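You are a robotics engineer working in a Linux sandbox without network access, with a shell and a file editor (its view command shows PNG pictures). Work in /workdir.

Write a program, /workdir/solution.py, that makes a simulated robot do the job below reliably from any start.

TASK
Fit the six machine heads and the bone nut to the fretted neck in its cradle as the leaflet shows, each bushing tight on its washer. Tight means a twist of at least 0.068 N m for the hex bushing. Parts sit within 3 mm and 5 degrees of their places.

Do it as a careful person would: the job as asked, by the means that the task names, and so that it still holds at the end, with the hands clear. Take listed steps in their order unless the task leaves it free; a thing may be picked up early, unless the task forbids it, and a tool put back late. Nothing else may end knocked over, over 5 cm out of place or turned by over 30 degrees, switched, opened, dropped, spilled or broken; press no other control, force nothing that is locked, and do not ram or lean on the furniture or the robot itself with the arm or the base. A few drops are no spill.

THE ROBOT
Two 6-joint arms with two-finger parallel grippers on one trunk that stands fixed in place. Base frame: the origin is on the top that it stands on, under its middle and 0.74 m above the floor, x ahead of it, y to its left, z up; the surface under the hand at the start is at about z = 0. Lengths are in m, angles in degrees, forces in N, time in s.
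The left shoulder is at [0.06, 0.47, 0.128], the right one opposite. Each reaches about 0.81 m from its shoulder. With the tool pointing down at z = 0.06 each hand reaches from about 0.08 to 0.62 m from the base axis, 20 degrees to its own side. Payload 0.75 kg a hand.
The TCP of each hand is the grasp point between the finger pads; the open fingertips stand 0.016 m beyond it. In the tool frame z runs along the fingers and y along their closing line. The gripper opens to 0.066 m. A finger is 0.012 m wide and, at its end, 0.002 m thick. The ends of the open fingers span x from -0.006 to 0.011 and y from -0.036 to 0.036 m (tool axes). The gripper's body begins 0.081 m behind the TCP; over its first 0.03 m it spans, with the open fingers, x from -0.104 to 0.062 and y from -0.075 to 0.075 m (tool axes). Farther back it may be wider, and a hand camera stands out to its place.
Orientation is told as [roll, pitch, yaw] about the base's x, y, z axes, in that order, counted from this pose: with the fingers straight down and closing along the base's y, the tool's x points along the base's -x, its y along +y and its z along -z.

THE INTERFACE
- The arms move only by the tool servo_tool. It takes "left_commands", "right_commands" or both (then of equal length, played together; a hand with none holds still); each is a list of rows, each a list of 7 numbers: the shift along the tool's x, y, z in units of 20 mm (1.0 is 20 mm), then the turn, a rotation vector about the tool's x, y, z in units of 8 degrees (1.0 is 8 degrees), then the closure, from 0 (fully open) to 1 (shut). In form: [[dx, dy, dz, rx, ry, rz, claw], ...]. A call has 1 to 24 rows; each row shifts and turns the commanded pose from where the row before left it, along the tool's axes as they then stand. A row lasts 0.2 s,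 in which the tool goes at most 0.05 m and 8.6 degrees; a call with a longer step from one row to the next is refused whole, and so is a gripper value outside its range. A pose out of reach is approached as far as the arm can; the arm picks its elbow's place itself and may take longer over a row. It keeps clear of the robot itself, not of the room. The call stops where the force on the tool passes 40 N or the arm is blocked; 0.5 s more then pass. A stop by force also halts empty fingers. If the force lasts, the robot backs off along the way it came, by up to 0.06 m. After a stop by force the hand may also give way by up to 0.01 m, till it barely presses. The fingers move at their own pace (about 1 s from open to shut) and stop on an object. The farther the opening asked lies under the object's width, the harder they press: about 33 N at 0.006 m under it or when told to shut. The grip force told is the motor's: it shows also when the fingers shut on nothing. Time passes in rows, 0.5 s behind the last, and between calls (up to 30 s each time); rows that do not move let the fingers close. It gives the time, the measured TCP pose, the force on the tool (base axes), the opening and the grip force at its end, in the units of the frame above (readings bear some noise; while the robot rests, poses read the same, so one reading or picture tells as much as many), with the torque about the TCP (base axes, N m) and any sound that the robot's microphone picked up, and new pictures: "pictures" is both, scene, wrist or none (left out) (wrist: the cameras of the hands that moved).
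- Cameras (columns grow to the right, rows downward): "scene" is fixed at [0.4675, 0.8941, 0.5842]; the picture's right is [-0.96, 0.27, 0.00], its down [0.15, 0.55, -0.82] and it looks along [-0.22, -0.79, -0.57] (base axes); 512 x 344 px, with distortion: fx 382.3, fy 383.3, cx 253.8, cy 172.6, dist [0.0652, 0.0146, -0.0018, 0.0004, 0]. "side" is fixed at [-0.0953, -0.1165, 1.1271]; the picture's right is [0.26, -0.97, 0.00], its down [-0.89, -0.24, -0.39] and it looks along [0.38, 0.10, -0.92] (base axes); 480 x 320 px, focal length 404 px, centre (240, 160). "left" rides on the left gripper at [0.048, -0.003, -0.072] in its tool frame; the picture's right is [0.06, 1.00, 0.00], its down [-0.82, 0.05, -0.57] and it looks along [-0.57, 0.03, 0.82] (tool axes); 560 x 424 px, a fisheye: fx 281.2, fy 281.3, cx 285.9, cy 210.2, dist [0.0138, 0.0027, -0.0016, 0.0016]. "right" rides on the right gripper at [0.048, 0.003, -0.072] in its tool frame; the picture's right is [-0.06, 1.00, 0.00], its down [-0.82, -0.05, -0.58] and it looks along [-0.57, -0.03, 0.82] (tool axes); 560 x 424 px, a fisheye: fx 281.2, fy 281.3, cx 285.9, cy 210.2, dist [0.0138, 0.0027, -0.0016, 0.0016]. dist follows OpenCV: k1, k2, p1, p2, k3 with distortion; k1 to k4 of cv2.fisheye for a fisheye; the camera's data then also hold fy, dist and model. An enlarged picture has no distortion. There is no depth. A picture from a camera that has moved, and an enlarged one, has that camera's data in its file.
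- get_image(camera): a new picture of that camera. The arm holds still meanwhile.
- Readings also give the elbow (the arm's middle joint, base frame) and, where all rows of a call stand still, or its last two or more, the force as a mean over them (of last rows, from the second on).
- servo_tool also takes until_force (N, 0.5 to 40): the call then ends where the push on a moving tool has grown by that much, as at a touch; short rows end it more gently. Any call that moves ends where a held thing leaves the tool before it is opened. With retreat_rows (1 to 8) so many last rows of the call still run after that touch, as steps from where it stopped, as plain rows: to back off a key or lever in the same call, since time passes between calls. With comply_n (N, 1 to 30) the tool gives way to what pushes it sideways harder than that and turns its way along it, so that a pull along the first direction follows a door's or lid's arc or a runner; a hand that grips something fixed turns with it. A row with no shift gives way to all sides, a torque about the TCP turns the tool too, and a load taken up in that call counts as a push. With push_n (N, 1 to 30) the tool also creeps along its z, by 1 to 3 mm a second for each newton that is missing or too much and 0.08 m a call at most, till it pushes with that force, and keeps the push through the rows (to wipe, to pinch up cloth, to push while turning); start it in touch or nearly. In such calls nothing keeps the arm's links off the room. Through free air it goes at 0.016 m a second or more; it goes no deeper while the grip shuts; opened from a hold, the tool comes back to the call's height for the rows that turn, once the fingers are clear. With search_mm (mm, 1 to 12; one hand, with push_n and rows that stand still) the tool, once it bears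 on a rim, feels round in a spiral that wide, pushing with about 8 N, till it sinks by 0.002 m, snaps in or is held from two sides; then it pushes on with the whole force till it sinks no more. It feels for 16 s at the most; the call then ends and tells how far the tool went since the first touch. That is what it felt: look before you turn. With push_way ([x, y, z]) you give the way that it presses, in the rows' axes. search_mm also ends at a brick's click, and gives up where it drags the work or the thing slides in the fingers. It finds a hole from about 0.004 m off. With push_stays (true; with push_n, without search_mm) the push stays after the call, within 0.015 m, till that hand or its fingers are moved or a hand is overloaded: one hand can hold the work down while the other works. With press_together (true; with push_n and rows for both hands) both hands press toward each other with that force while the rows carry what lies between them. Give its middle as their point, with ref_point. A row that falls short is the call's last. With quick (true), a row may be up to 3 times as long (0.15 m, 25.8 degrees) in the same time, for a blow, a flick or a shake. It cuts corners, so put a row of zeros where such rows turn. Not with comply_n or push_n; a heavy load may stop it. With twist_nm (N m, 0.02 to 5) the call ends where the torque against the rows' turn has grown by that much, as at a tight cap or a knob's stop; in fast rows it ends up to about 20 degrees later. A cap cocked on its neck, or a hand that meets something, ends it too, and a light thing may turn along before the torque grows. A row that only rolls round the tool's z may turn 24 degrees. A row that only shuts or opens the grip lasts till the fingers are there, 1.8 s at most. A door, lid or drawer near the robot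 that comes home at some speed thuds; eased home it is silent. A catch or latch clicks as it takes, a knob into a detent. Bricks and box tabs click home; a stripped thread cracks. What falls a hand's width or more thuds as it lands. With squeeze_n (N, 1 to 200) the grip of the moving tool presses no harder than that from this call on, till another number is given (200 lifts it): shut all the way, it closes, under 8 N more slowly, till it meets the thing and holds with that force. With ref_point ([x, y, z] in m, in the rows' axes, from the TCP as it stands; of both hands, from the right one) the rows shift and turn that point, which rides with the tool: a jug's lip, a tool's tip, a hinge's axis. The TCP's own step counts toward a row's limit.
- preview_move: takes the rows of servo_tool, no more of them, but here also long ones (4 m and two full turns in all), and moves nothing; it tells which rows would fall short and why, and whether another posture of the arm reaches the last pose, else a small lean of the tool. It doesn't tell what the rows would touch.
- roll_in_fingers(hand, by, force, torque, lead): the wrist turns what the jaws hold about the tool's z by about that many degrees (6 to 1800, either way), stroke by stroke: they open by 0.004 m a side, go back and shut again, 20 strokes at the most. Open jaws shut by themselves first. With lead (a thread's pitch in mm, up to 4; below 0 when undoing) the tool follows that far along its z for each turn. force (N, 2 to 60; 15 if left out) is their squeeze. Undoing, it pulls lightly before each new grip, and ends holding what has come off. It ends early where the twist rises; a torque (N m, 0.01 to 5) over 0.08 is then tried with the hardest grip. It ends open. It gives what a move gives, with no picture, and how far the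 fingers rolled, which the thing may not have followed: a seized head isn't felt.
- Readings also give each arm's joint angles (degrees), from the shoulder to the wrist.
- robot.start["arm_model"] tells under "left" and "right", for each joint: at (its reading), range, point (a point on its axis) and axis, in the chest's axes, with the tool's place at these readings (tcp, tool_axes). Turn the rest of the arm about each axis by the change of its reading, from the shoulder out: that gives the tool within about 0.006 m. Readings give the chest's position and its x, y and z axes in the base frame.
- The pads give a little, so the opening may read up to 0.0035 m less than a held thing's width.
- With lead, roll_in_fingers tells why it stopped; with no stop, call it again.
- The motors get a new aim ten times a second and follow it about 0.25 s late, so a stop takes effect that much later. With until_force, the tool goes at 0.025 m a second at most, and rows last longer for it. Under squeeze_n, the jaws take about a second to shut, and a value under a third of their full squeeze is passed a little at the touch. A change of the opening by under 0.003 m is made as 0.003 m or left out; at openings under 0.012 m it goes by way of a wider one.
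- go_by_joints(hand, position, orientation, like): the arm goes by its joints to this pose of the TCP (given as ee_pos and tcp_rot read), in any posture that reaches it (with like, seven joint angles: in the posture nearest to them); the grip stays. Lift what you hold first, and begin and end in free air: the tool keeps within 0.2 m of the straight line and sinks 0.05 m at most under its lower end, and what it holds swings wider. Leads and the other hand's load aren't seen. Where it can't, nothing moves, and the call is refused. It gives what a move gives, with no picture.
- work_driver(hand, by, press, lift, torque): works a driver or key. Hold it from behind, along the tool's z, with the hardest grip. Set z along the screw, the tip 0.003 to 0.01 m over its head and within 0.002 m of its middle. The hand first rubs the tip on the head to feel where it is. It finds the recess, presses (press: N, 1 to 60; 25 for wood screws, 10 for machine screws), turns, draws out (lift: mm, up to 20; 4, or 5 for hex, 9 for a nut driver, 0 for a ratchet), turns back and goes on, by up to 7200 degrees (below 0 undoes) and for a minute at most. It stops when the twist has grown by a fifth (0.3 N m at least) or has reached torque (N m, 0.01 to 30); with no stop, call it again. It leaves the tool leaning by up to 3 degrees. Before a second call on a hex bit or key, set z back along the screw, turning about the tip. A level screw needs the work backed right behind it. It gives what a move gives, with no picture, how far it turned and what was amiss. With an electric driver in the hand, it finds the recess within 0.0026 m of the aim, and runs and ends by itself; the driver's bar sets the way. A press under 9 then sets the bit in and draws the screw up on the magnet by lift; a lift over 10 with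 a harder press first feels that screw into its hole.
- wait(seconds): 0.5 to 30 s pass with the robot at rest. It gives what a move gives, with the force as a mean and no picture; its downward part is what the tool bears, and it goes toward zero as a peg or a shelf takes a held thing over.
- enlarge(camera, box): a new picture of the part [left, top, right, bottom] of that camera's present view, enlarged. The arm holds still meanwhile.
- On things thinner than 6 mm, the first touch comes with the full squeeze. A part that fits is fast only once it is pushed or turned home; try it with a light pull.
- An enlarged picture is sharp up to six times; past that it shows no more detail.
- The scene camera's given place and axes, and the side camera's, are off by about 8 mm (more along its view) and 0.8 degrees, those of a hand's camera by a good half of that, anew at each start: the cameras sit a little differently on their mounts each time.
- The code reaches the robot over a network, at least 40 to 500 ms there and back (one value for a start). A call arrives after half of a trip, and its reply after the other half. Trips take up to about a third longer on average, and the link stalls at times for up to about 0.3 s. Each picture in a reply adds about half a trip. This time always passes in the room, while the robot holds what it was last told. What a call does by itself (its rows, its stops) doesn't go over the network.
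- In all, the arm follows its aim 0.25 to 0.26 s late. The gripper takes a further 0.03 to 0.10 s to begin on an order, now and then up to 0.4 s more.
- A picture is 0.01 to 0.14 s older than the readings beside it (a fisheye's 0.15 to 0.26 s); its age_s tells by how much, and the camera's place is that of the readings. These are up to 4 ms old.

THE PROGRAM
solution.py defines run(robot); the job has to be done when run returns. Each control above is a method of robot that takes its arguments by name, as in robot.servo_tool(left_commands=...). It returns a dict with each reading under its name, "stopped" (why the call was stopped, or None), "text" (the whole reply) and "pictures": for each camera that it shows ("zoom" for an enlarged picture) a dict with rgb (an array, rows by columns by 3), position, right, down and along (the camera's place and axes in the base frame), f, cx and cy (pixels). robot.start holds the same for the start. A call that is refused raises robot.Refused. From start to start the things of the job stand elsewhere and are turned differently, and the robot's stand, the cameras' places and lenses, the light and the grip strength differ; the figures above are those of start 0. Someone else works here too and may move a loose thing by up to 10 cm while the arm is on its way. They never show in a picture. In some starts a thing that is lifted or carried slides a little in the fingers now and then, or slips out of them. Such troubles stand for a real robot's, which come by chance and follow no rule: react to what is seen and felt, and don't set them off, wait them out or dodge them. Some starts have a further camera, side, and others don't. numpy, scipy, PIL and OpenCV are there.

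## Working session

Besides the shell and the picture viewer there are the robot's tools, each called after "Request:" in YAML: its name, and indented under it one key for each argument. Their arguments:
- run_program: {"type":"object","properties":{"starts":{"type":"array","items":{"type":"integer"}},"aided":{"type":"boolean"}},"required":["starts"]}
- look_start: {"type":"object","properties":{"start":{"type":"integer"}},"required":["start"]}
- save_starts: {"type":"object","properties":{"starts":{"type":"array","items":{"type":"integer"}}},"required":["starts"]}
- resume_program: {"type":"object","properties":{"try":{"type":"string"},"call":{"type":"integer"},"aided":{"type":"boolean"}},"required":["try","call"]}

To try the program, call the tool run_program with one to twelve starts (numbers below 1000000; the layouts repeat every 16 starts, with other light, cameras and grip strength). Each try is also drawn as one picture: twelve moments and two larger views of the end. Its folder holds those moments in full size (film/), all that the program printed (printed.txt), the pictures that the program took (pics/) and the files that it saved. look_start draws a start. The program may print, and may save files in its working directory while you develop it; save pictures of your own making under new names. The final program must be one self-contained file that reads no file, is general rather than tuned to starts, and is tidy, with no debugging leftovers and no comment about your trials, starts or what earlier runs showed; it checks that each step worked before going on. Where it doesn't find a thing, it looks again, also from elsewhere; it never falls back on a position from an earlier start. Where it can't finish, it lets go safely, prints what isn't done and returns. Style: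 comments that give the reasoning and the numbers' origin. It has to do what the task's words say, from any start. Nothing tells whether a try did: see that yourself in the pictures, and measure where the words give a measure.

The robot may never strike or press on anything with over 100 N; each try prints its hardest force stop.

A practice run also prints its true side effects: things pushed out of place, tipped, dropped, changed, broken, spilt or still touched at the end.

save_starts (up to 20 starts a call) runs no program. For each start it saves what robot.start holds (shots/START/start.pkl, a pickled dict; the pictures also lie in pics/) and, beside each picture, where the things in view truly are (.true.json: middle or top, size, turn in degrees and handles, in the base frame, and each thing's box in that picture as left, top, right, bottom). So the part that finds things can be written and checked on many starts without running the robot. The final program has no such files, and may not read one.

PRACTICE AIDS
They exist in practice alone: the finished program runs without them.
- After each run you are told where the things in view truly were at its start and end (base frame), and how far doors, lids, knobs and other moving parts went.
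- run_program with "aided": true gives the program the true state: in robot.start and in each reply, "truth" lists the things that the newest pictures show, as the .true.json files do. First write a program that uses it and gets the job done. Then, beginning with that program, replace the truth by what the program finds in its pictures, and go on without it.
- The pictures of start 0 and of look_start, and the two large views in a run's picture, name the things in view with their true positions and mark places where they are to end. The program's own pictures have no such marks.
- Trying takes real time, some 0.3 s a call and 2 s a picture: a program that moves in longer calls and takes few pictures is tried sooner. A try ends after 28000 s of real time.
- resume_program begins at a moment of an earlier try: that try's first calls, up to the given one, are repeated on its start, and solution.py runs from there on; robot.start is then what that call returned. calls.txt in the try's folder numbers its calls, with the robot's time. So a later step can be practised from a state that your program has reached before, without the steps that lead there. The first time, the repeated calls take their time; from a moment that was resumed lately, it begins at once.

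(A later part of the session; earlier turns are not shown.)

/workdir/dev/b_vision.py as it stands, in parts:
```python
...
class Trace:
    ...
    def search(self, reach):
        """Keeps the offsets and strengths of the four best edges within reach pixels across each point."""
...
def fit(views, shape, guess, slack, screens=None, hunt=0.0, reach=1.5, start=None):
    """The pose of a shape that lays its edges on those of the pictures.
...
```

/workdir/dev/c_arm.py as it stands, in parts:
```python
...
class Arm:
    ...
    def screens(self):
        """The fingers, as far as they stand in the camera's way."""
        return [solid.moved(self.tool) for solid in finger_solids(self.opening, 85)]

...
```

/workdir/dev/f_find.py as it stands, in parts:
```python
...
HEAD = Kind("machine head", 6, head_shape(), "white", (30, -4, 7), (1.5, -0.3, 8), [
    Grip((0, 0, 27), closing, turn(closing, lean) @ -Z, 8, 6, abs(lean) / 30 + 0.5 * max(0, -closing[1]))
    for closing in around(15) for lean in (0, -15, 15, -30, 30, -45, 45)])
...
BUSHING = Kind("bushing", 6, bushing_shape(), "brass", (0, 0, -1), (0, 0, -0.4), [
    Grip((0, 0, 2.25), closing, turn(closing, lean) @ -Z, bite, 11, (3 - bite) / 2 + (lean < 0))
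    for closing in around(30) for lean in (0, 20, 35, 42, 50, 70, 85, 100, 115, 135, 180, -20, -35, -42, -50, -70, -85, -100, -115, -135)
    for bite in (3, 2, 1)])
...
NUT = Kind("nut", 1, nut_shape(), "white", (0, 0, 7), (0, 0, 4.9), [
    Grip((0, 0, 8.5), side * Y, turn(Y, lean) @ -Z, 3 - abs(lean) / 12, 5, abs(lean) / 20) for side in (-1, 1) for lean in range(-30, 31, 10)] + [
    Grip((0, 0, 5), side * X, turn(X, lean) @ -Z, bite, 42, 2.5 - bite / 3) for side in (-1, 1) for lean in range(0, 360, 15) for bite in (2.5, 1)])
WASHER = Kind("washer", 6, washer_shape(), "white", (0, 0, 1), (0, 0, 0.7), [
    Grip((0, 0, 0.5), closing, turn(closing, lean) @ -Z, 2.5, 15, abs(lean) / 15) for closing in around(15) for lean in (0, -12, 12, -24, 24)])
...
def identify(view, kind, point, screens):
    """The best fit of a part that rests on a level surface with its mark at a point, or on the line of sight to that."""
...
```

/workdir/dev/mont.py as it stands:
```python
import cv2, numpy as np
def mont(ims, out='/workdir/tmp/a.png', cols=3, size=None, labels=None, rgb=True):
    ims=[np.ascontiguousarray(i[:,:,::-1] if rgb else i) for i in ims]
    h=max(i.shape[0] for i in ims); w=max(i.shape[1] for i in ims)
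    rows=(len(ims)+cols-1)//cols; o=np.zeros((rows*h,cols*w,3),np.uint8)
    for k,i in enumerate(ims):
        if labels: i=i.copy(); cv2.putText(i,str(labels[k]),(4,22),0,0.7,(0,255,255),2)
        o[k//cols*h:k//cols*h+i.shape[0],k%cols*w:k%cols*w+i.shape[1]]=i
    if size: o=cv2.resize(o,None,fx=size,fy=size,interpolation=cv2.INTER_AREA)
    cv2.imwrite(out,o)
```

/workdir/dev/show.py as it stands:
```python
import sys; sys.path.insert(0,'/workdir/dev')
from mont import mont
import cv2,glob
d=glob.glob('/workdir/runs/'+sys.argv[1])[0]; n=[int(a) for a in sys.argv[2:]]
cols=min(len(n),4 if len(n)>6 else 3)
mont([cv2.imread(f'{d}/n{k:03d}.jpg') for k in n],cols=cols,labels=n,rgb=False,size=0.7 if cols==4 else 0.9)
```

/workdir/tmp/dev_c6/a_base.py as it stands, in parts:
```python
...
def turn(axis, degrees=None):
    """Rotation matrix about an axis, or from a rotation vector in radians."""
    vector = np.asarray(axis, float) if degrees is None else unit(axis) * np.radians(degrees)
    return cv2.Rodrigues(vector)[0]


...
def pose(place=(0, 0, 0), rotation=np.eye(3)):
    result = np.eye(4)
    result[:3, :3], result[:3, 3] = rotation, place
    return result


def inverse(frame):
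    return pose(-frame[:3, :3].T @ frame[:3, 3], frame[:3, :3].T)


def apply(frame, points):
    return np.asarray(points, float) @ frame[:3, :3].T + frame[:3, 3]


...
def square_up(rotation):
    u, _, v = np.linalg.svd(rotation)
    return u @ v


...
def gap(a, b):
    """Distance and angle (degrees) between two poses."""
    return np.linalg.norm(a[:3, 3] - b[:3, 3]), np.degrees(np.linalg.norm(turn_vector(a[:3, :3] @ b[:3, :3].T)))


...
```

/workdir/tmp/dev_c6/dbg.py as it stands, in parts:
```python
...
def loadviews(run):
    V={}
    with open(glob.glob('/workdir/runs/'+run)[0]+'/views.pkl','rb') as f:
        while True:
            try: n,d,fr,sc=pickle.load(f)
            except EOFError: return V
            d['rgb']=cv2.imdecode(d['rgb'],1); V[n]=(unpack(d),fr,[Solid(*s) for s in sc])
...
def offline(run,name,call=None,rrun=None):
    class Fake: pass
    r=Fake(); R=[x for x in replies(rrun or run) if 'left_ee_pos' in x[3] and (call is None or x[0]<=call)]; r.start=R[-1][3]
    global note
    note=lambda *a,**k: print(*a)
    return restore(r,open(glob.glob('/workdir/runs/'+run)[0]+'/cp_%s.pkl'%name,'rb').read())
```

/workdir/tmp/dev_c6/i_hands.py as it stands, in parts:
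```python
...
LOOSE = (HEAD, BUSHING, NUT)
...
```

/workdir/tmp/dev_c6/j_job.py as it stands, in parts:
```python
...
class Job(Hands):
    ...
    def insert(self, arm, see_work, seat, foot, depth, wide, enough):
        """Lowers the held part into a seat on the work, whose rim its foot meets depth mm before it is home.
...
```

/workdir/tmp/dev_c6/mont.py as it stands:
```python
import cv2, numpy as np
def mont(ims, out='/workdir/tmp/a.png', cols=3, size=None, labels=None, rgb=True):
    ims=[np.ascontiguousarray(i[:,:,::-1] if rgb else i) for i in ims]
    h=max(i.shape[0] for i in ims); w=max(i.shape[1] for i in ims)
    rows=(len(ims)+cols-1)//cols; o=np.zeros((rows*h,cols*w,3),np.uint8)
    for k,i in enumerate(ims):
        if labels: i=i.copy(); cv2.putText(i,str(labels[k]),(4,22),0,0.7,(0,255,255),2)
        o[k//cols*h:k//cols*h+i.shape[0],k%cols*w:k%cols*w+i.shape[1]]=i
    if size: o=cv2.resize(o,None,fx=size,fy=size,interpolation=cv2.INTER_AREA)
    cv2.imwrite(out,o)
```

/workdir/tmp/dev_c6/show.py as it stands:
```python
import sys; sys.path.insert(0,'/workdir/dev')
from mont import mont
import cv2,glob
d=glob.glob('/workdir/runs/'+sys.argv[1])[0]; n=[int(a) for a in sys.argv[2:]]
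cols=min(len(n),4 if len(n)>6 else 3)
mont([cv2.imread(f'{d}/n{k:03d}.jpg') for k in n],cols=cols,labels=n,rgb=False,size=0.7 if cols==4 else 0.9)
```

```bash
cd /workdir; python3 - <<'E'
import json
d=json.load(open('shots/0/pics/000_scene.true.json')) if False else None
import glob
f=sorted(glob.glob('shots/0/**/*.true.json',recursive=True)); print(f)
d=json.load(open(f[-1]))
names={}
for t in (d if isinstance(d,list) else d.get('things',d)):
    names.setdefault(t.get('name'),[]).append(t)
for k,v in names.items(): print(k,len(v),str(v[0])[:260])
E
grep -H "moved\|no longer" runs/0*/log.txt | grep MISHAP | cut -c1-120; ls runs | head -8; ls runs/001*/pics runs/002*/pics 2>/dev/null | grep -v json | head -40
```

```text
['shots/0/pics/000_left.true.json', 'shots/0/pics/000_right.true.json', 'shots/0/pics/000_scene.true.json', 'shots/0/pics/000_side.true.json']
fretted maple neck 1 {'name': 'fretted maple neck', 'centre': [0.416, -0.225, 0.014], 'size': [0.653, 0.073, 0.028], 'yaw': -88.0, 'tilt': 0, 'foot_top_z': [0.0, 0.028], 'box': [213, 131, 434, 194]}
slotted bone nut 1 {'name': 'slotted bone nut', 'centre': [0.093, -0.011, 0.005], 'size': [0.005, 0.042, 0.01], 'yaw': 179.0, 'tilt': 0, 'foot_top_z': [0.0, 0.01], 'box': [214, 247, 229, 253]}
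machine head 6 {'name': 'machine head', 'centre': [0.268, 0.453, 0.02], 'size': [0.023, 0.048, 0.04], 'yaw': -42.0, 'tilt': 0, 'foot_top_z': [0.0, 0.04], 'box': [84, 147, 95, 162]}
dished washer 6 {'name': 'dished washer', 'centre': [0.447, 0.347, 0.018], 'size': [0.015, 0.015, 0.002], 'yaw': -90.0, 'tilt': 0, 'foot_top_z': [0.017, 0.019]}
hex bushing 2 {'name': 'hex bushing', 'centre': [0.612, 0.224, 0.005], 'size': [0.01, 0.012, 0.013], 'yaw': -87.0, 'tilt': 83, 'foot_top_z': [-0.001, 0.011]}
runs/013_start10/log.txt:[104 187] MISHAP a machine head is no longer where it was
runs/026_start15/log.txt:[81 130] MISHAP a machine head is no longer where it was
runs/026_start5/log.txt:[370 489] MISHAP a bushing is no longer where it was
002_start1
003_start0
004_start0
005_start0
005_start1
005_start2
005_start3
006_start0
runs/002_start1/pics:
000_left.png
000_right.png
000_scene.png
000_side.png
```

```bash
cd /workdir; grep -n "" runs/026_start5/log.txt | sed -n '/CHECKPOINT washers/,$p' | cut -c1-250 | head -50; ls runs/003_start0 runs/003_start0/pics | grep -v json | head -30
```

```text
185:[326 417] CHECKPOINT washers
186:[326 417] plan bushing [519.    84.79   5.86] cost 3.18 direct 3.18 right grip 610
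187:[329 429] see 0.96 231 moved [-0.23 -0.13 -2.67] [-0.41 -0.73 -0.04] sd [0.07 0.08 0.08] #105
188:[340 442] descend [1.1 0.3 6.5] [ 0.6 -2.6  2.4] [3.1 0.3 8.8] -> [ 1.38 -0.63 -0.23] 0.46
189:[341 443] gripped 10.40 24.00
190:[343 445] see 0.96 238 moved [-0.3   0.    0.44] [ 4.26  4.97 -0.64] sd [0.06 0.07 0.04] #106
191:[343 445] in hand [ 0.35  0.54 -0.54] [ 4.58  0.91 -4.91]
192:[346 454] see 0.93 237 moved [-0.05  0.03  0.07] [ 0.06 -0.13 -0.04] sd [0.04 0.02 0.09] #107
193:[346 454] in hand [ 0.41  0.57 -0.62] [ 4.52  0.82 -5.02]
194:[347 454] see 0.93 263 moved [-0.2   1.91  2.53] [-0.03  0.42  0.16] sd [0.1  0.07 0.17] #108
195:[356 465] descend [ 5.5 -2.8 -2.3] -> [ 0.32 -0.88  2.23] 0.48
196:[362 470] sink 10.45 [ 0.5 -0.9 12.3  0.   1.3] [ 0.3 -0.5  9.5  0.2  1.7] [ 0.3 -0.9  7.2  0.9  1.9] [1.  0.4 4.6 1.4 2.7] [1.4 0.5 4.4 4.1 5.6] [1.7 0.8 4.2 6.9 7.2]
197:[365 474] see 0.91 264 moved [-0.39  1.73  2.82] [0.4  0.14 0.42] sd [0.11 0.09 0.2 ] #109
198:[366 474] ON POST bushing 0.44 [-0.38  0.41 21.06] [-5.85 -2.43 10.95] #110
199:[366 474] MISHAP a bushing does not show on its post
200:[367 476] plan bushing [282.44   7.35  66.04] cost 1.00 direct 1.00 left grip 0
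201:[370 489] see 0.53 264 moved [4.68 4.25 3.97] [-1.    1.    1.91] sd [0.04 0.04 0.13] #111
202:[370 489] MISHAP a bushing is no longer where it was
203:[373 495] lookout #112
204:[375 499] lookout #113
205:[377 503] lookout #114
206:[379 506] lookout #115
207:[381 510] lookout #116
208:[383 515] lookout #117
209:[385 519] lookout #118
210:[387 522] lookout #119
211:[389 525] lookout #120
212:[392 531] lookout #121
213:[395 538] lookout #122
214:[397 542] lookout #123
215:[399 544] lookout #124
216:[399 544] plan bushing [596.54 168.13   5.66] cost 5.41 direct inf left grip 625
217:[401 556] see 0.95 301 moved [0.66 0.93 2.49] [0.54 1.16 0.38] sd [0.01 0.01 0.14] #125
218:[406 562] descend [2.1 1.1 7.8] [-1.3  1.9  1.7] [-0.7 -0.3  1.5] -> [-0.46  0.07  0.14] 0.26
219:[407 563] gripped 10.60 24.20
220:[409 564] see 0.84 318 moved [ 0.02 -0.05  0.64] [-1.23 -2.22  0.6 ] sd [0.01 0.02 0.08] #126
221:[409 564] in hand [ 0.43  0.26 -0.51] [-1.   -2.61  0.33]
222:[418 580] descend [-1.3  1.5  6.9] [-1.4  0.7  3.7] [ 0.1 -1.1  3.5] -> [0.5  0.3  0.79] 0.56
223:[420 582] plan bushing [330.7  330.65   4.94] cost 1.50 direct 1.50 left grip 613
224:[422 588] see 0.95 247 moved [ 0.24 -0.57  1.79] [-6.77  4.04 -0.48] sd [0.04 0.09 0.11] #127
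225:[429 596] descend [-0.4 -1.   6.9] [-0.5 -0.7  4. ] [-1.4 -0.   3.1] -> [ 0.55 -0.26  0.01] 0.57
226:[430 597] gripped 10.60 24.20
227:[432 599] see 0.97 234 moved [-0.02 -0.15 -0.08] [ 0.11  0.24 -0.43] sd [0.04 0.08 0.05] #128
228:[432 599] in hand [-0.14  0.01  0.19] [-0.37 -0.48 -0.4 ]
229:[435 609] see 0.97 233 moved [-0.01  0.    0.03] [ 0.06 -0.03  0.02] sd [0.05 0.03 0.09] #129
230:[435 609] in hand [-0.12  0.01  0.16] [-0.4  -0.53 -0.42]
231:[436 609] see 0.96 284 moved [0.03 0.79 0.35] [0.15 0.22 0.07] sd [0.07 0.07 0.12] #130
232:[441 615] descend [-0.3  0.5 -2.1] -> [-0.11 -0.55  6.08] 0.87
233:[447 620] sink 10.45 [-0.1 -0.8 15.9  0.   3.3] [-0.  -1.2 13.4  0.   1.7] [ 0.  -0.1 10.   0.   2.5] [-0.2  0.2  8.5  1.5  3.2] [-0.1  0.7  3.3  0.   1.3] [-0.1 -0.2 -0.1  0.   1.5]
234:[450 622] see 0.96 252 moved [0.03 0.76 0.38] [ 0.1   0.32 -0.01] sd [0.07 0.09 0.14] #131
runs/003_start0:
bush.png
calls.txt
film
film.png
head.png
leaf_r0.png
leaf_r1.png
leaf_r2.png
leaf_r3.png
leaf_r4.png
leaf_side.png
pics
printed.txt
red.png
solution.py
strip.png

runs/003_start0/pics:
000_left.png
000_right.png
000_scene.png
000_side.png
001_zoom.png
002_zoom.png
003_zoom.png
004_zoom.png
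005_zoom.png
006_zoom.png
007_zoom.png
```

```bash
cd /workdir; python3 - <<'E'
import sys; sys.path.insert(0,'dev')
from mont import mont
import cv2
ims=[cv2.imread(f'runs/003_start0/leaf_r{k}.png') for k in range(5)]
print([i.shape for i in ims])
mont(ims[1:5],cols=2,rgb=False,size=min(1,1400/(2*max(i.shape[1] for i in ims))))
E
```

```text
[(560, 560, 3), (560, 560, 3), (560, 560, 3), (560, 560, 3), (560, 560, 3)]
```

View /workdir/tmp/a.png

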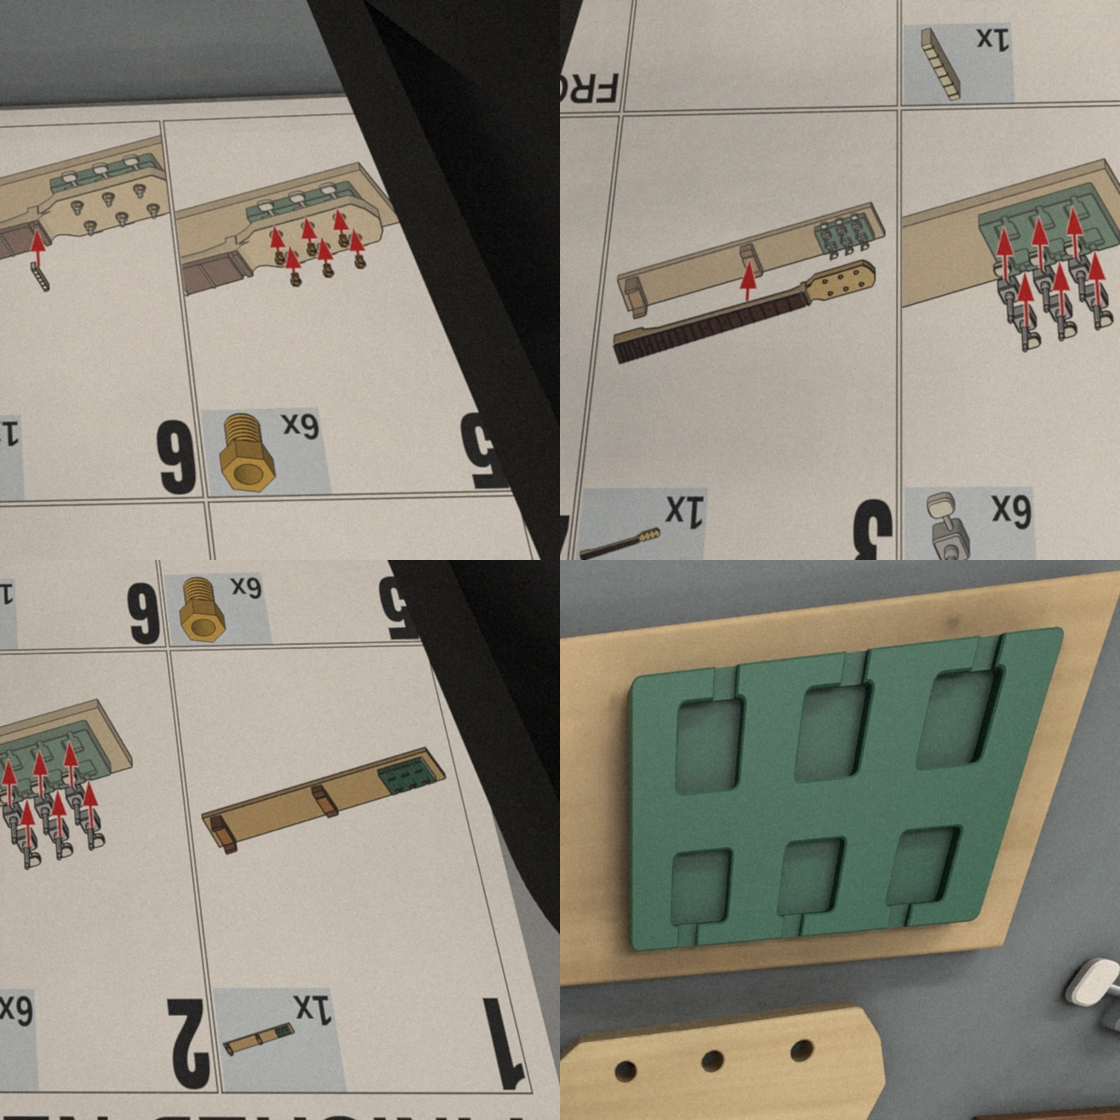

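```bash
cd /workdir; cat >> dev/b_vision.py <<'E'


def best_fit(view, shape, guess, slack, screens, hunt, others=()):
    """The fit from a guess or, where that is poor, a clearly better one from a narrower or wider search or another guess."""
    found = fit([view], shape, guess, slack, [screens])
    if found.share < 0.85:
        fits = [fit([view], shape, guess, slack, [screens], reach=0.4)]
        fits += [fit([view], shape, frame, slack, [screens], hunt=hunt) for frame in (guess, *others)]
        best = max(fits, key=lambda one: one.support)
        return best if best.support > found.support + 0.04 * found.count else found
    return found
E
cat > tmp/t7.py <<'E'
exec(open('/workdir/dev/dbg.py').read())
import re
def swings(frame, tool, spot):
    about = lambda axis, angle: pose(spot, turn(axis, angle)) @ pose(-spot) @ frame
    return [about(axis, sign*angle) for axis, angles in ((tool[:3,1],(15,35,60)),(tool[:3,2],(25,45))) for angle in angles for sign in (-1,1)] + [frame @ pose(rotation=turn(Z,30))]
K={'machine':HEAD,'bushing':BUSHING,'washer':WASHER,'nut':NUT}
for run in sys.argv[1:]:
    V=loadviews(run); L=open(glob.glob('/workdir/runs/'+run)[0]+'/log.txt').read().split('\n'); kind=None; last=None
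    for a,b in zip(L,L[1:]):
        if ' plan ' in a: kind=K[a.split()[3]]
        if ' see ' in a and ('in hand' in b or 'show in the fingers' in b):
            n=int(a.split('#')[1]); v,fr,sc=V[n]; f=fr[0]
            tool=v.frame@inverse(pose((48,0,-72),square_up(np.array([[0,1,0],[-0.82,0,-0.57],[-0.57,0,0.82]]).T)))
            if 'in hand' not in b and last is not None: f=v.frame@last
            spot=apply(f,kind.grips[0].spot); t0=time.time()
            g=best_fit(v,kind.shape,f,(2,2,2,6,6,6),sc,4,swings(f,tool,spot))
            if 'in hand' in b: last=inverse(v.frame)@f
            d=gap(g.frame,f)
            if d[0]>0.7 or d[1]>3 or g.share<0.8: print(run,n,kind.name,'was',a.split()[3:5],'now %.2f %d'%(g.share,g.count),'gap %.1f %.1f'%d,'%.1fs'%(time.time()-t0), b[:60] if 'in hand' not in b else '')
E
python3 tmp/t7.py 026_start2 026_start3 026_start5 026_start6 026_start14 026_start15
```

```text
026_start3 44 machine head was ['0.77', '186'] now 0.77 186 gap 0.0 0.0 0.9s 
026_start3 52 machine head was ['0.76', '243'] now 0.76 242 gap 0.0 0.1 0.8s 
026_start5 156 nut was ['0.97', '177'] now 0.97 173 gap 1.2 0.4 0.0s 
026_start5 170 nut was ['0.96', '181'] now 0.97 174 gap 1.1 7.8 0.0s 
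026_start5 176 nut was ['0.97', '176'] now 0.95 182 gap 1.1 0.0 0.0s 
026_start14 108 bushing was ['0.50', '188'] now 0.97 156 gap 1.6 31.2 1.0s [364 457] MISHAP the bushing does not show in the fingers
026_start14 109 bushing was ['0.53', '186'] now 0.96 157 gap 1.5 31.2 0.9s [367 460] MISHAP the bushing does not show in the fingers
026_start14 110 bushing was ['0.50', '184'] now 0.96 158 gap 1.6 31.1 0.9s [370 462] MISHAP the bushing does not show in the fingers
026_start14 111 bushing was ['0.54', '181'] now 0.96 157 gap 1.6 31.1 0.9s [373 465] MISHAP the bushing does not show in the fingers
```

```bash
cd /workdir; sed -n '/CHECKPOINT bushings/,$p' runs/026_start5/log.txt | cut -c1-200 | grep -v lookout | head -70; python3 dev/show.py 026_start5 136 137 156 170 176 177
```

```text
[526 742] CHECKPOINT bushings
[526 742] plan nut [480.61 117.18   8.49] cost 24.18 direct inf left grip 86
[528 749] see 0.99 205 moved [-0.48  0.04  1.81] [0.55 1.25 0.14] sd [0.05 0.04 0.14] #137
[539 762] descend [-1.1  0.1  4.8] [-0.4 -0.3  3.8] [-1.1  0.4  2.6] -> [-0.77  1.25 -1.1 ] 0.63
[540 763] gripped 41.00 23.90
[542 765] see 0.95 181 moved [ 0.22  0.22 -0.43] [-0.97 -2.06  0.08] sd [0.13 0.22 0.36] #138
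[542 765] in hand [-0.27 -1.14  0.63] [ 0.44  2.78 -0.1 ]
[547 774] descend [-0.7 -2.3  6.8] [-1.  -0.6  4.3] [-1.1 -0.6  4. ] -> [-1.79 -1.1   0.08] 1.00
[549 776] plan nut [327.97 330.06   9.95] cost 24.17 direct inf left grip 36
[551 782] see 0.97 193 moved [ 0.39 -0.09 -0.33] [-0.14 -0.2   0.56] sd [0.05 0.03 0.22] #139
[556 788] descend [-0.  -0.2  6.4] [-0.  -0.3  4.9] [-1.7  0.6  1.4] -> [-0.38 -0.38  0.5 ] 0.69
[557 790] gripped 41.00 24.00
[559 791] see 0.97 177 moved [ 0.15 -0.38 -1.39] [-7.76  0.06 -0.32] sd [0.92 0.08 0.47] #140
[559 791] in hand [ 0.18 -0.94 -1.84] [-0.39  7.49  0.23]
[565 798] descend [-2.1  2.1  6.3] [-0.5  0.3  4.6] [-1.3  0.9  2.8] -> [0.3  0.07 0.9 ] 0.13
[567 800] plan nut [330.45 330.76   9.95] cost 24.17 direct inf left grip 36
[569 802] see 0.98 201 moved [-0.18 -0.02 -0.22] [-0.11 -0.15  0.28] sd [0.04 0.02 0.2 ] #141
[573 807] descend [0.1 1.5 5.5] [ 0.5 -0.6  4.9] [-0.9  0.5  3.9] -> [-0.49 -0.38  0.69] 0.29
[574 808] gripped 41.00 24.10
[576 810] see 0.97 177 moved [ 0.14 -0.81 -1.45] [-7.74 -0.09  0.02] sd [0.77 0.07 0.48] #142
[576 810] in hand [ 0.11 -0.55 -2.13] [0.23 7.77 0.27]
[582 816] descend [-0.8 -0.   6.3] [-1.2  0.3  4.7] [ 0.1 -0.6  3.3] -> [-1.15  0.29  0.28] 0.13
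[584 818] plan nut [328.97 330.54   9.95] cost 24.17 direct inf left grip 36
[586 820] see 0.98 196 moved [-0.02  0.42 -0.3 ] [-0.09 -0.53  0.22] sd [0.05 0.03 0.22] #143
[591 826] descend [-0.8 -0.2  5.7] [-0.7  0.3  4.2] [-0.5 -0.5  3.5] -> [-0.42 -0.25  0.67] 0.45
[592 828] gripped 41.00 23.50
[594 829] see 0.95 177 moved [ 0.09 -1.13 -1.43] [-8.3  -0.72  0.12] sd [0.36 0.08 0.48] #144
[594 829] in hand [ 0.03 -0.15 -2.16] [0.36 8.05 0.49]
[600 835] descend [ 1.6 -1.2  8.3] [ 0.9 -0.8  6.2] [ 0.5 -0.5  2.6] -> [-0.25  0.12  0.25] 0.37
[602 837] plan nut [329.78 329.99   9.95] cost 24.17 direct inf left grip 36
[604 839] see 0.98 195 moved [-0.28  0.1  -0.21] [-0.16 -0.65  0.07] sd [0.05 0.03 0.23] #145
[611 846] descend [-0.9 -0.3  7.8] [-1.   1.2  4.3] [ 0.5 -0.5  2.9] -> [ 0.48 -0.23  0.6 ] 0.10
[612 848] gripped 41.00 24.20
[614 849] see 0.97 176 moved [ 0.15 -0.56 -1.39] [-7.66  0.7   0.11] sd [0.36 0.07 0.48] #146
[614 849] in hand [ 0.22 -0.64 -1.96] [-0.65  7.7   0.08]
[619 855] descend [-0.3  2.9  5.1] [-1.3  1.2  4.9] [-0.9 -0.   2.2] -> [-1.9   0.67  0.02] 0.43
[621 857] MISHAP no grip on a nut suits its place
[622 859] plan nut [328.3  331.04   9.95] cost 24.17 direct inf left grip 36
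[624 860] see 0.98 196 moved [-0.05  0.03 -0.33] [-0.31 -0.54 -0.06] sd [0.05 0.03 0.22] #147
[629 867] descend [-0.6  1.5  4.9] [-1.2  0.5  3.3] [-0.1 -0.3  2.6] -> [-0.47 -0.22  0.7 ] 0.37
[630 868] gripped 41.00 23.80
[632 870] see 0.96 176 moved [ 0.05 -0.69 -1.35] [-7.6  -0.04  0.1 ] sd [1.02 0.07 0.48] #148
[632 870] in hand [ 0.03 -0.51 -2.05] [0.1  7.8  0.46]
[636 874] descend [-0.8  1.9  5.1] [-0.8  1.9  5.1] [0.7 1.  1.3] -> [-0.6   1.65  0.78] 0.16
[638 877] plan nut [329.44 331.89   9.95] cost 24.17 direct inf left grip 36
[640 878] see 0.98 193 moved [ 0.22 -0.06 -0.29] [-0.09 -0.52  0.31] sd [0.05 0.03 0.24] #149
[644 883] descend [-2.4  2.5  7.5] [ 0.6 -0.6  3.1] [ 0.9 -0.7  2.8] -> [-0.34 -0.01  0.57] 0.40
[645 884] gripped 41.00 24.40
[647 886] see 0.96 176 moved [ 0.25 -0.96 -1.62] [-8.29 -0.73 -0.15] sd [0.96 0.08 0.48] #150
[647 886] in hand [ 0.15 -0.11 -2.26] [0.54 8.06 0.38]
[652 891] descend [-0.8  1.1  6. ] [-0.8  1.1  6. ] [-0.6  0.9  1.6] -> [-0.94  0.57  1.1 ] 0.45
[654 893] plan nut [329.22 330.39   9.95] cost 24.17 direct inf left grip 36
[656 895] see 0.98 197 moved [ 0.22  0.33 -0.44] [-0.13 -0.65  0.18] sd [0.05 0.03 0.22] #151
[661 901] descend [-1.4  2.8  5.9] [-0.4  0.4  3.9] [ 0.2 -0.6  2.3] -> [-0.46 -0.37  0.72] 0.30
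[662 902] gripped 41.00 23.80
[664 904] see 0.97 177 moved [ 0.11 -0.68 -1.21] [-7.67  0.23  0.1 ] sd [0.92 0.07 0.48] #152
[664 904] in hand [ 0.12 -0.64 -1.92] [-0.18  7.68  0.37]
[670 910] descend [1.  1.5 7.9] [0.5 1.9 5.3] [-0.9  2.6  2.4] -> [ 0.77 -0.1   0.34] 0.44
[672 912] plan nut [330.85 330.3    9.95] cost 24.17 direct inf left grip 36
[674 914] see 0.98 196 moved [ 0.08  0.04 -0.41] [-0.16 -0.57  0.42] sd [0.05 0.03 0.22] #153
[682 922] descend [-1.3  1.7  5.1] [-1.1  0.4  5.1] [-0.8  0.1  2.8] -> [ 0.   -0.03  0.89] 0.41
[683 924] gripped 41.00 23.90
[685 925] see 0.97 176 moved [-0.01 -0.46 -1.25] [-7.92 -1.21  0.09] sd [0.77 0.07 0.48] #154
[685 925] in hand [-0.14 -0.56 -2.13] [0.83 7.77 0.67]
[690 931] descend [2.9 0.6 7.9] [ 0.7 -1.   3.6] [ 0.7 -1.1  3.6] -> [-0.44 -0.48  0.37] 0.40
[692 933] plan nut [329.43 329.8    9.95] cost 24.17 direct inf left grip 36
[694 935] see 0.98 195 moved [ 0.23 -0.03 -0.26] [-0.05 -0.65  0.26] sd [0.05 0.03 0.23] #155
[702 943] descend [-0.2  1.6  7.2] [-1.1 -0.4  4.6] [-1.2  0.9  2. ] -> [0.2  0.11 0.75] 0.04
[703 945] gripped 41.00 24.00
[705 946] see 0.97 177 moved [ 1.6  -0.62 -1.07] [-7.94 -0.64 -0.17] sd [1.04 0.07 0.47] #156[ WARN:0@0.017] global loadsave.cpp:275 findDecoder imread_('/workdir/runs/026_start5/n177.jpg'): can't open/read file: check file path/integrity
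Traceback (most recent call last):
  File "/workdir/dev/show.py", line 6, in <module>
    mont([cv2.imread(f'{d}/n{k:03d}.jpg') for k in n],cols=cols,labels=n,rgb=False,size=0.7 if cols==4 else 0.9)
    ~~~~^^^^^^^^^^^^^^^^^^^^^^^^^^^^^^^^^^^^^^^^^^^^^^^^^^^^^^^^^^^^^^^^^^^^^^^^^^^^^^^^^^^^^^^^^^^^^^^^^^^^^^^^
  File "/workdir/dev/mont.py", line 4, in mont
    h=max(i.shape[0] for i in ims); w=max(i.shape[1] for i in ims)
                                      ~~~^^^^^^^^^^^^^^^^^^^^^^^^^
  File "/workdir/dev/mont.py", line 4, in <genexpr>
    h=max(i.shape[0] for i in ims); w=max(i.shape[1] for i in ims)
                                          ~~~~~~~^^^
IndexError: tuple index out of range
```

View /workdir/tmp/a.png

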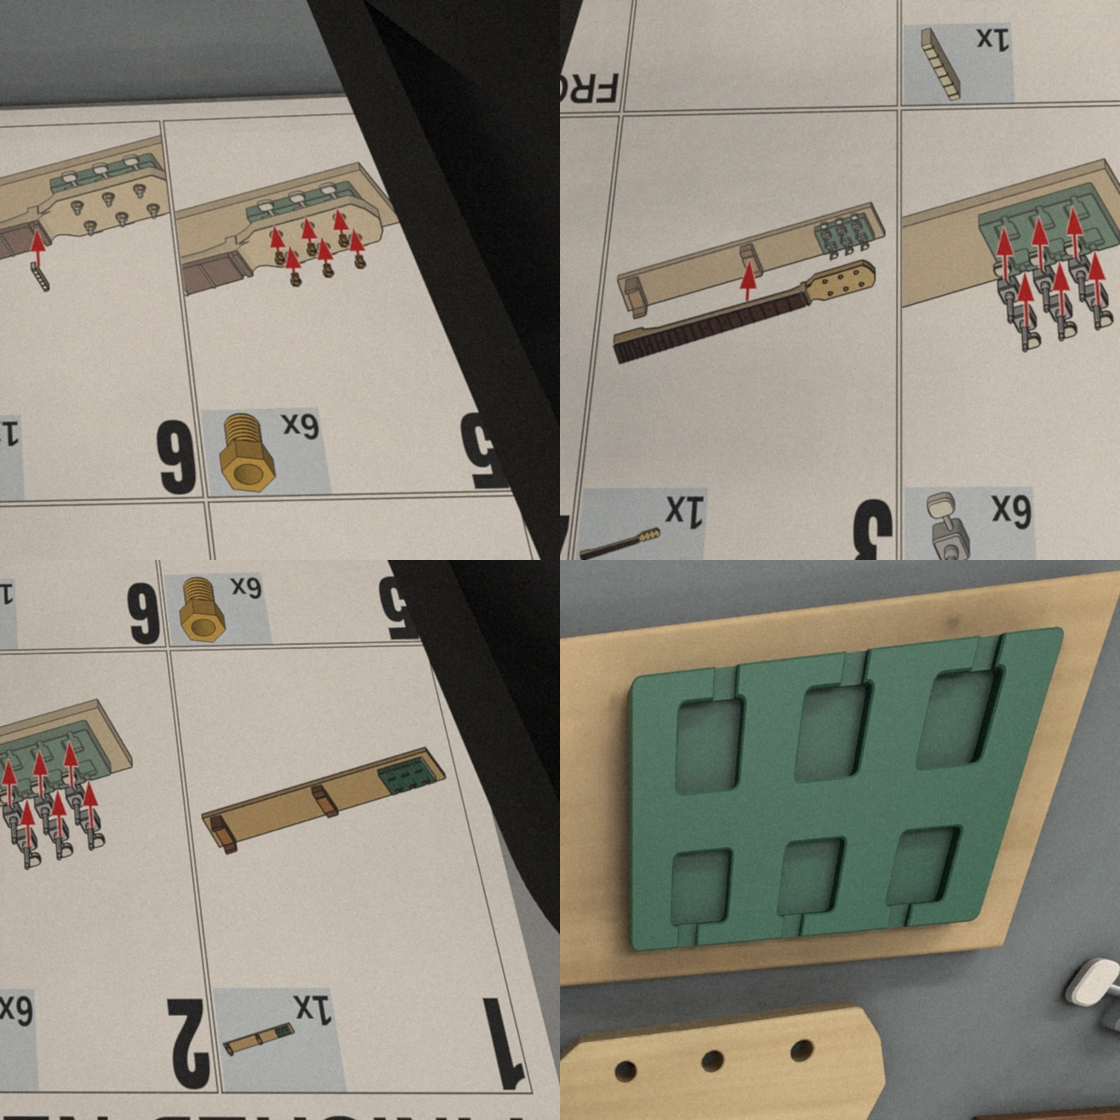

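```bash
cd /workdir; cat > tmp/t8.py <<'E'
exec(open('/workdir/dev/dbg.py').read())
import re
K={'machine':HEAD,'bushing':BUSHING,'washer':WASHER,'nut':NUT}
for run in sys.argv[1:]:
    V=loadviews(run); L=open(glob.glob('/workdir/runs/'+run)[0]+'/log.txt').read().split('\n')
    job=offline(run,'survey')
    out=[]
    for a in L:
        if ' spot ' in a:
            n=int(a.split('#')[1]); v,fr,sc=V[n]; col=a.split()[3]; pt=np.array(re.search(r'spot \w+ \[(.*?)\]',a).group(1).split(),float); pt[2]=6
            wanted=[k for k in LOOSE if k.colour==col]
            r=[(identify(v,k,pt,job.bench.screens(pt,20,job.bench.parts)),k) for k in wanted]
            f,k=max(r,key=lambda p:p[0].share)
            was=re.search(r'\] (machine head|bushing|nut) ([\d.]+)',a)
            out.append('%d %s/%s %s/%.2f up%.1f'%(n,was.group(1)[:3],k.name[:3],was.group(2),f.share,f.frame[2,2]))
    print(run,' | '.join(out))
E
python3 tmp/t8.py 026_start5 026_start2 026_start14 026_start15
```

```text
026_start5 25 nut/nut 0.64/0.65 up0.0 | 26 nut/nut 0.65/0.65 up-1.0 | 27 nut/nut 0.99/0.99 up1.0 | 28 mac/nut 0.51/0.58 up-1.0 | 29 mac/mac 0.88/0.88 up1.0 | 30 mac/mac 0.94/0.95 up1.0 | 31 bus/bus 0.99/0.98 up0.1 | 32 bus/bus 0.93/0.94 up0.2 | 33 bus/bus 0.98/0.98 up0.1 | 34 bus/bus 0.94/0.94 up0.1 | 36 mac/mac 0.86/0.86 up1.0 | 37 mac/mac 0.91/0.91 up1.0 | 39 mac/nut 0.44/0.60 up-0.0 | 40 mac/mac 0.90/0.90 up1.0 | 41 mac/mac 0.37/0.37 up-0.3 | 42 bus/bus 0.95/0.95 up0.1 | 44 mac/mac 0.94/0.95 up1.0 | 45 bus/bus 0.99/0.99 up0.1
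026_start2 25 nut/nut 0.66/0.65 up-1.0 | 26 mac/mac 0.88/0.89 up1.0 | 27 mac/mac 0.85/0.85 up1.0 | 28 mac/mac 0.84/0.84 up1.0 | 29 mac/mac 0.91/0.92 up1.0 | 30 bus/bus 0.94/0.93 up0.1 | 31 bus/bus 0.93/0.93 up0.1 | 32 bus/bus 0.97/0.95 up0.1 | 33 bus/bus 0.94/0.94 up0.1 | 35 nut/nut 0.66/0.66 up0.0 | 36 mac/mac 0.88/0.88 up1.0 | 37 nut/nut 0.99/0.99 up1.0 | 39 mac/nut 0.32/0.34 up-1.0 | 40 bus/bus 0.96/0.96 up0.1 | 42 mac/mac 0.87/0.87 up1.0 | 43 bus/bus 0.92/0.91 up0.1
026_start14 25 nut/nut 0.53/0.46 up-0.0 | 26 mac/nut 0.51/0.51 up1.0 | 27 mac/mac 0.89/0.89 up1.0 | 28 mac/mac 0.86/0.87 up1.0 | 29 nut/nut 0.98/0.98 up1.0 | 30 mac/mac 0.92/0.92 up1.0 | 31 bus/bus 0.93/0.91 up0.2 | 32 bus/bus 0.95/0.95 up0.2 | 33 bus/bus 0.92/0.92 up0.2 | 35 mac/mac 0.93/0.92 up1.0 | 36 bus/bus 0.98/0.98 up0.1 | 38 mac/nut 0.41/0.50 up1.0 | 39 mac/mac 0.91/0.91 up1.0 | 40 mac/nut 0.28/0.31 up-1.0 | 41 bus/bus 0.93/0.92 up0.2 | 42 bus/bus 0.45/0.49 up0.1 | 44 mac/mac 0.87/0.87 up1.0 | 45 bus/bus 0.95/0.95 up0.2
026_start15 25 nut/nut 0.63/0.63 up-1.0 | 26 nut/nut 0.99/0.99 up1.0 | 27 mac/mac 0.94/0.94 up1.0 | 28 mac/mac 0.89/0.88 up1.0 | 29 mac/mac 0.91/0.91 up1.0 | 30 bus/bus 0.95/0.94 up0.1 | 32 bus/bus 0.96/0.97 up0.1 | 33 bus/bus 0.95/0.95 up0.1 | 35 mac/nut 0.47/0.64 up1.0 | 36 mac/nut 0.38/0.50 up0.0 | 37 mac/mac 0.93/0.93 up1.0 | 38 mac/mac 0.93/0.93 up1.0 | 40 bus/bus 0.97/0.97 up0.2 | 41 bus/bus 0.97/0.98 up0.1 | 42 bus/bus 0.95/0.95 up0.1 | 44 mac/mac 0.90/0.90 up1.0 | 47 mac/nut 0.48/0.48 up-0.0 | 48 mac/mac 0.94/0.95 up1.0
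```

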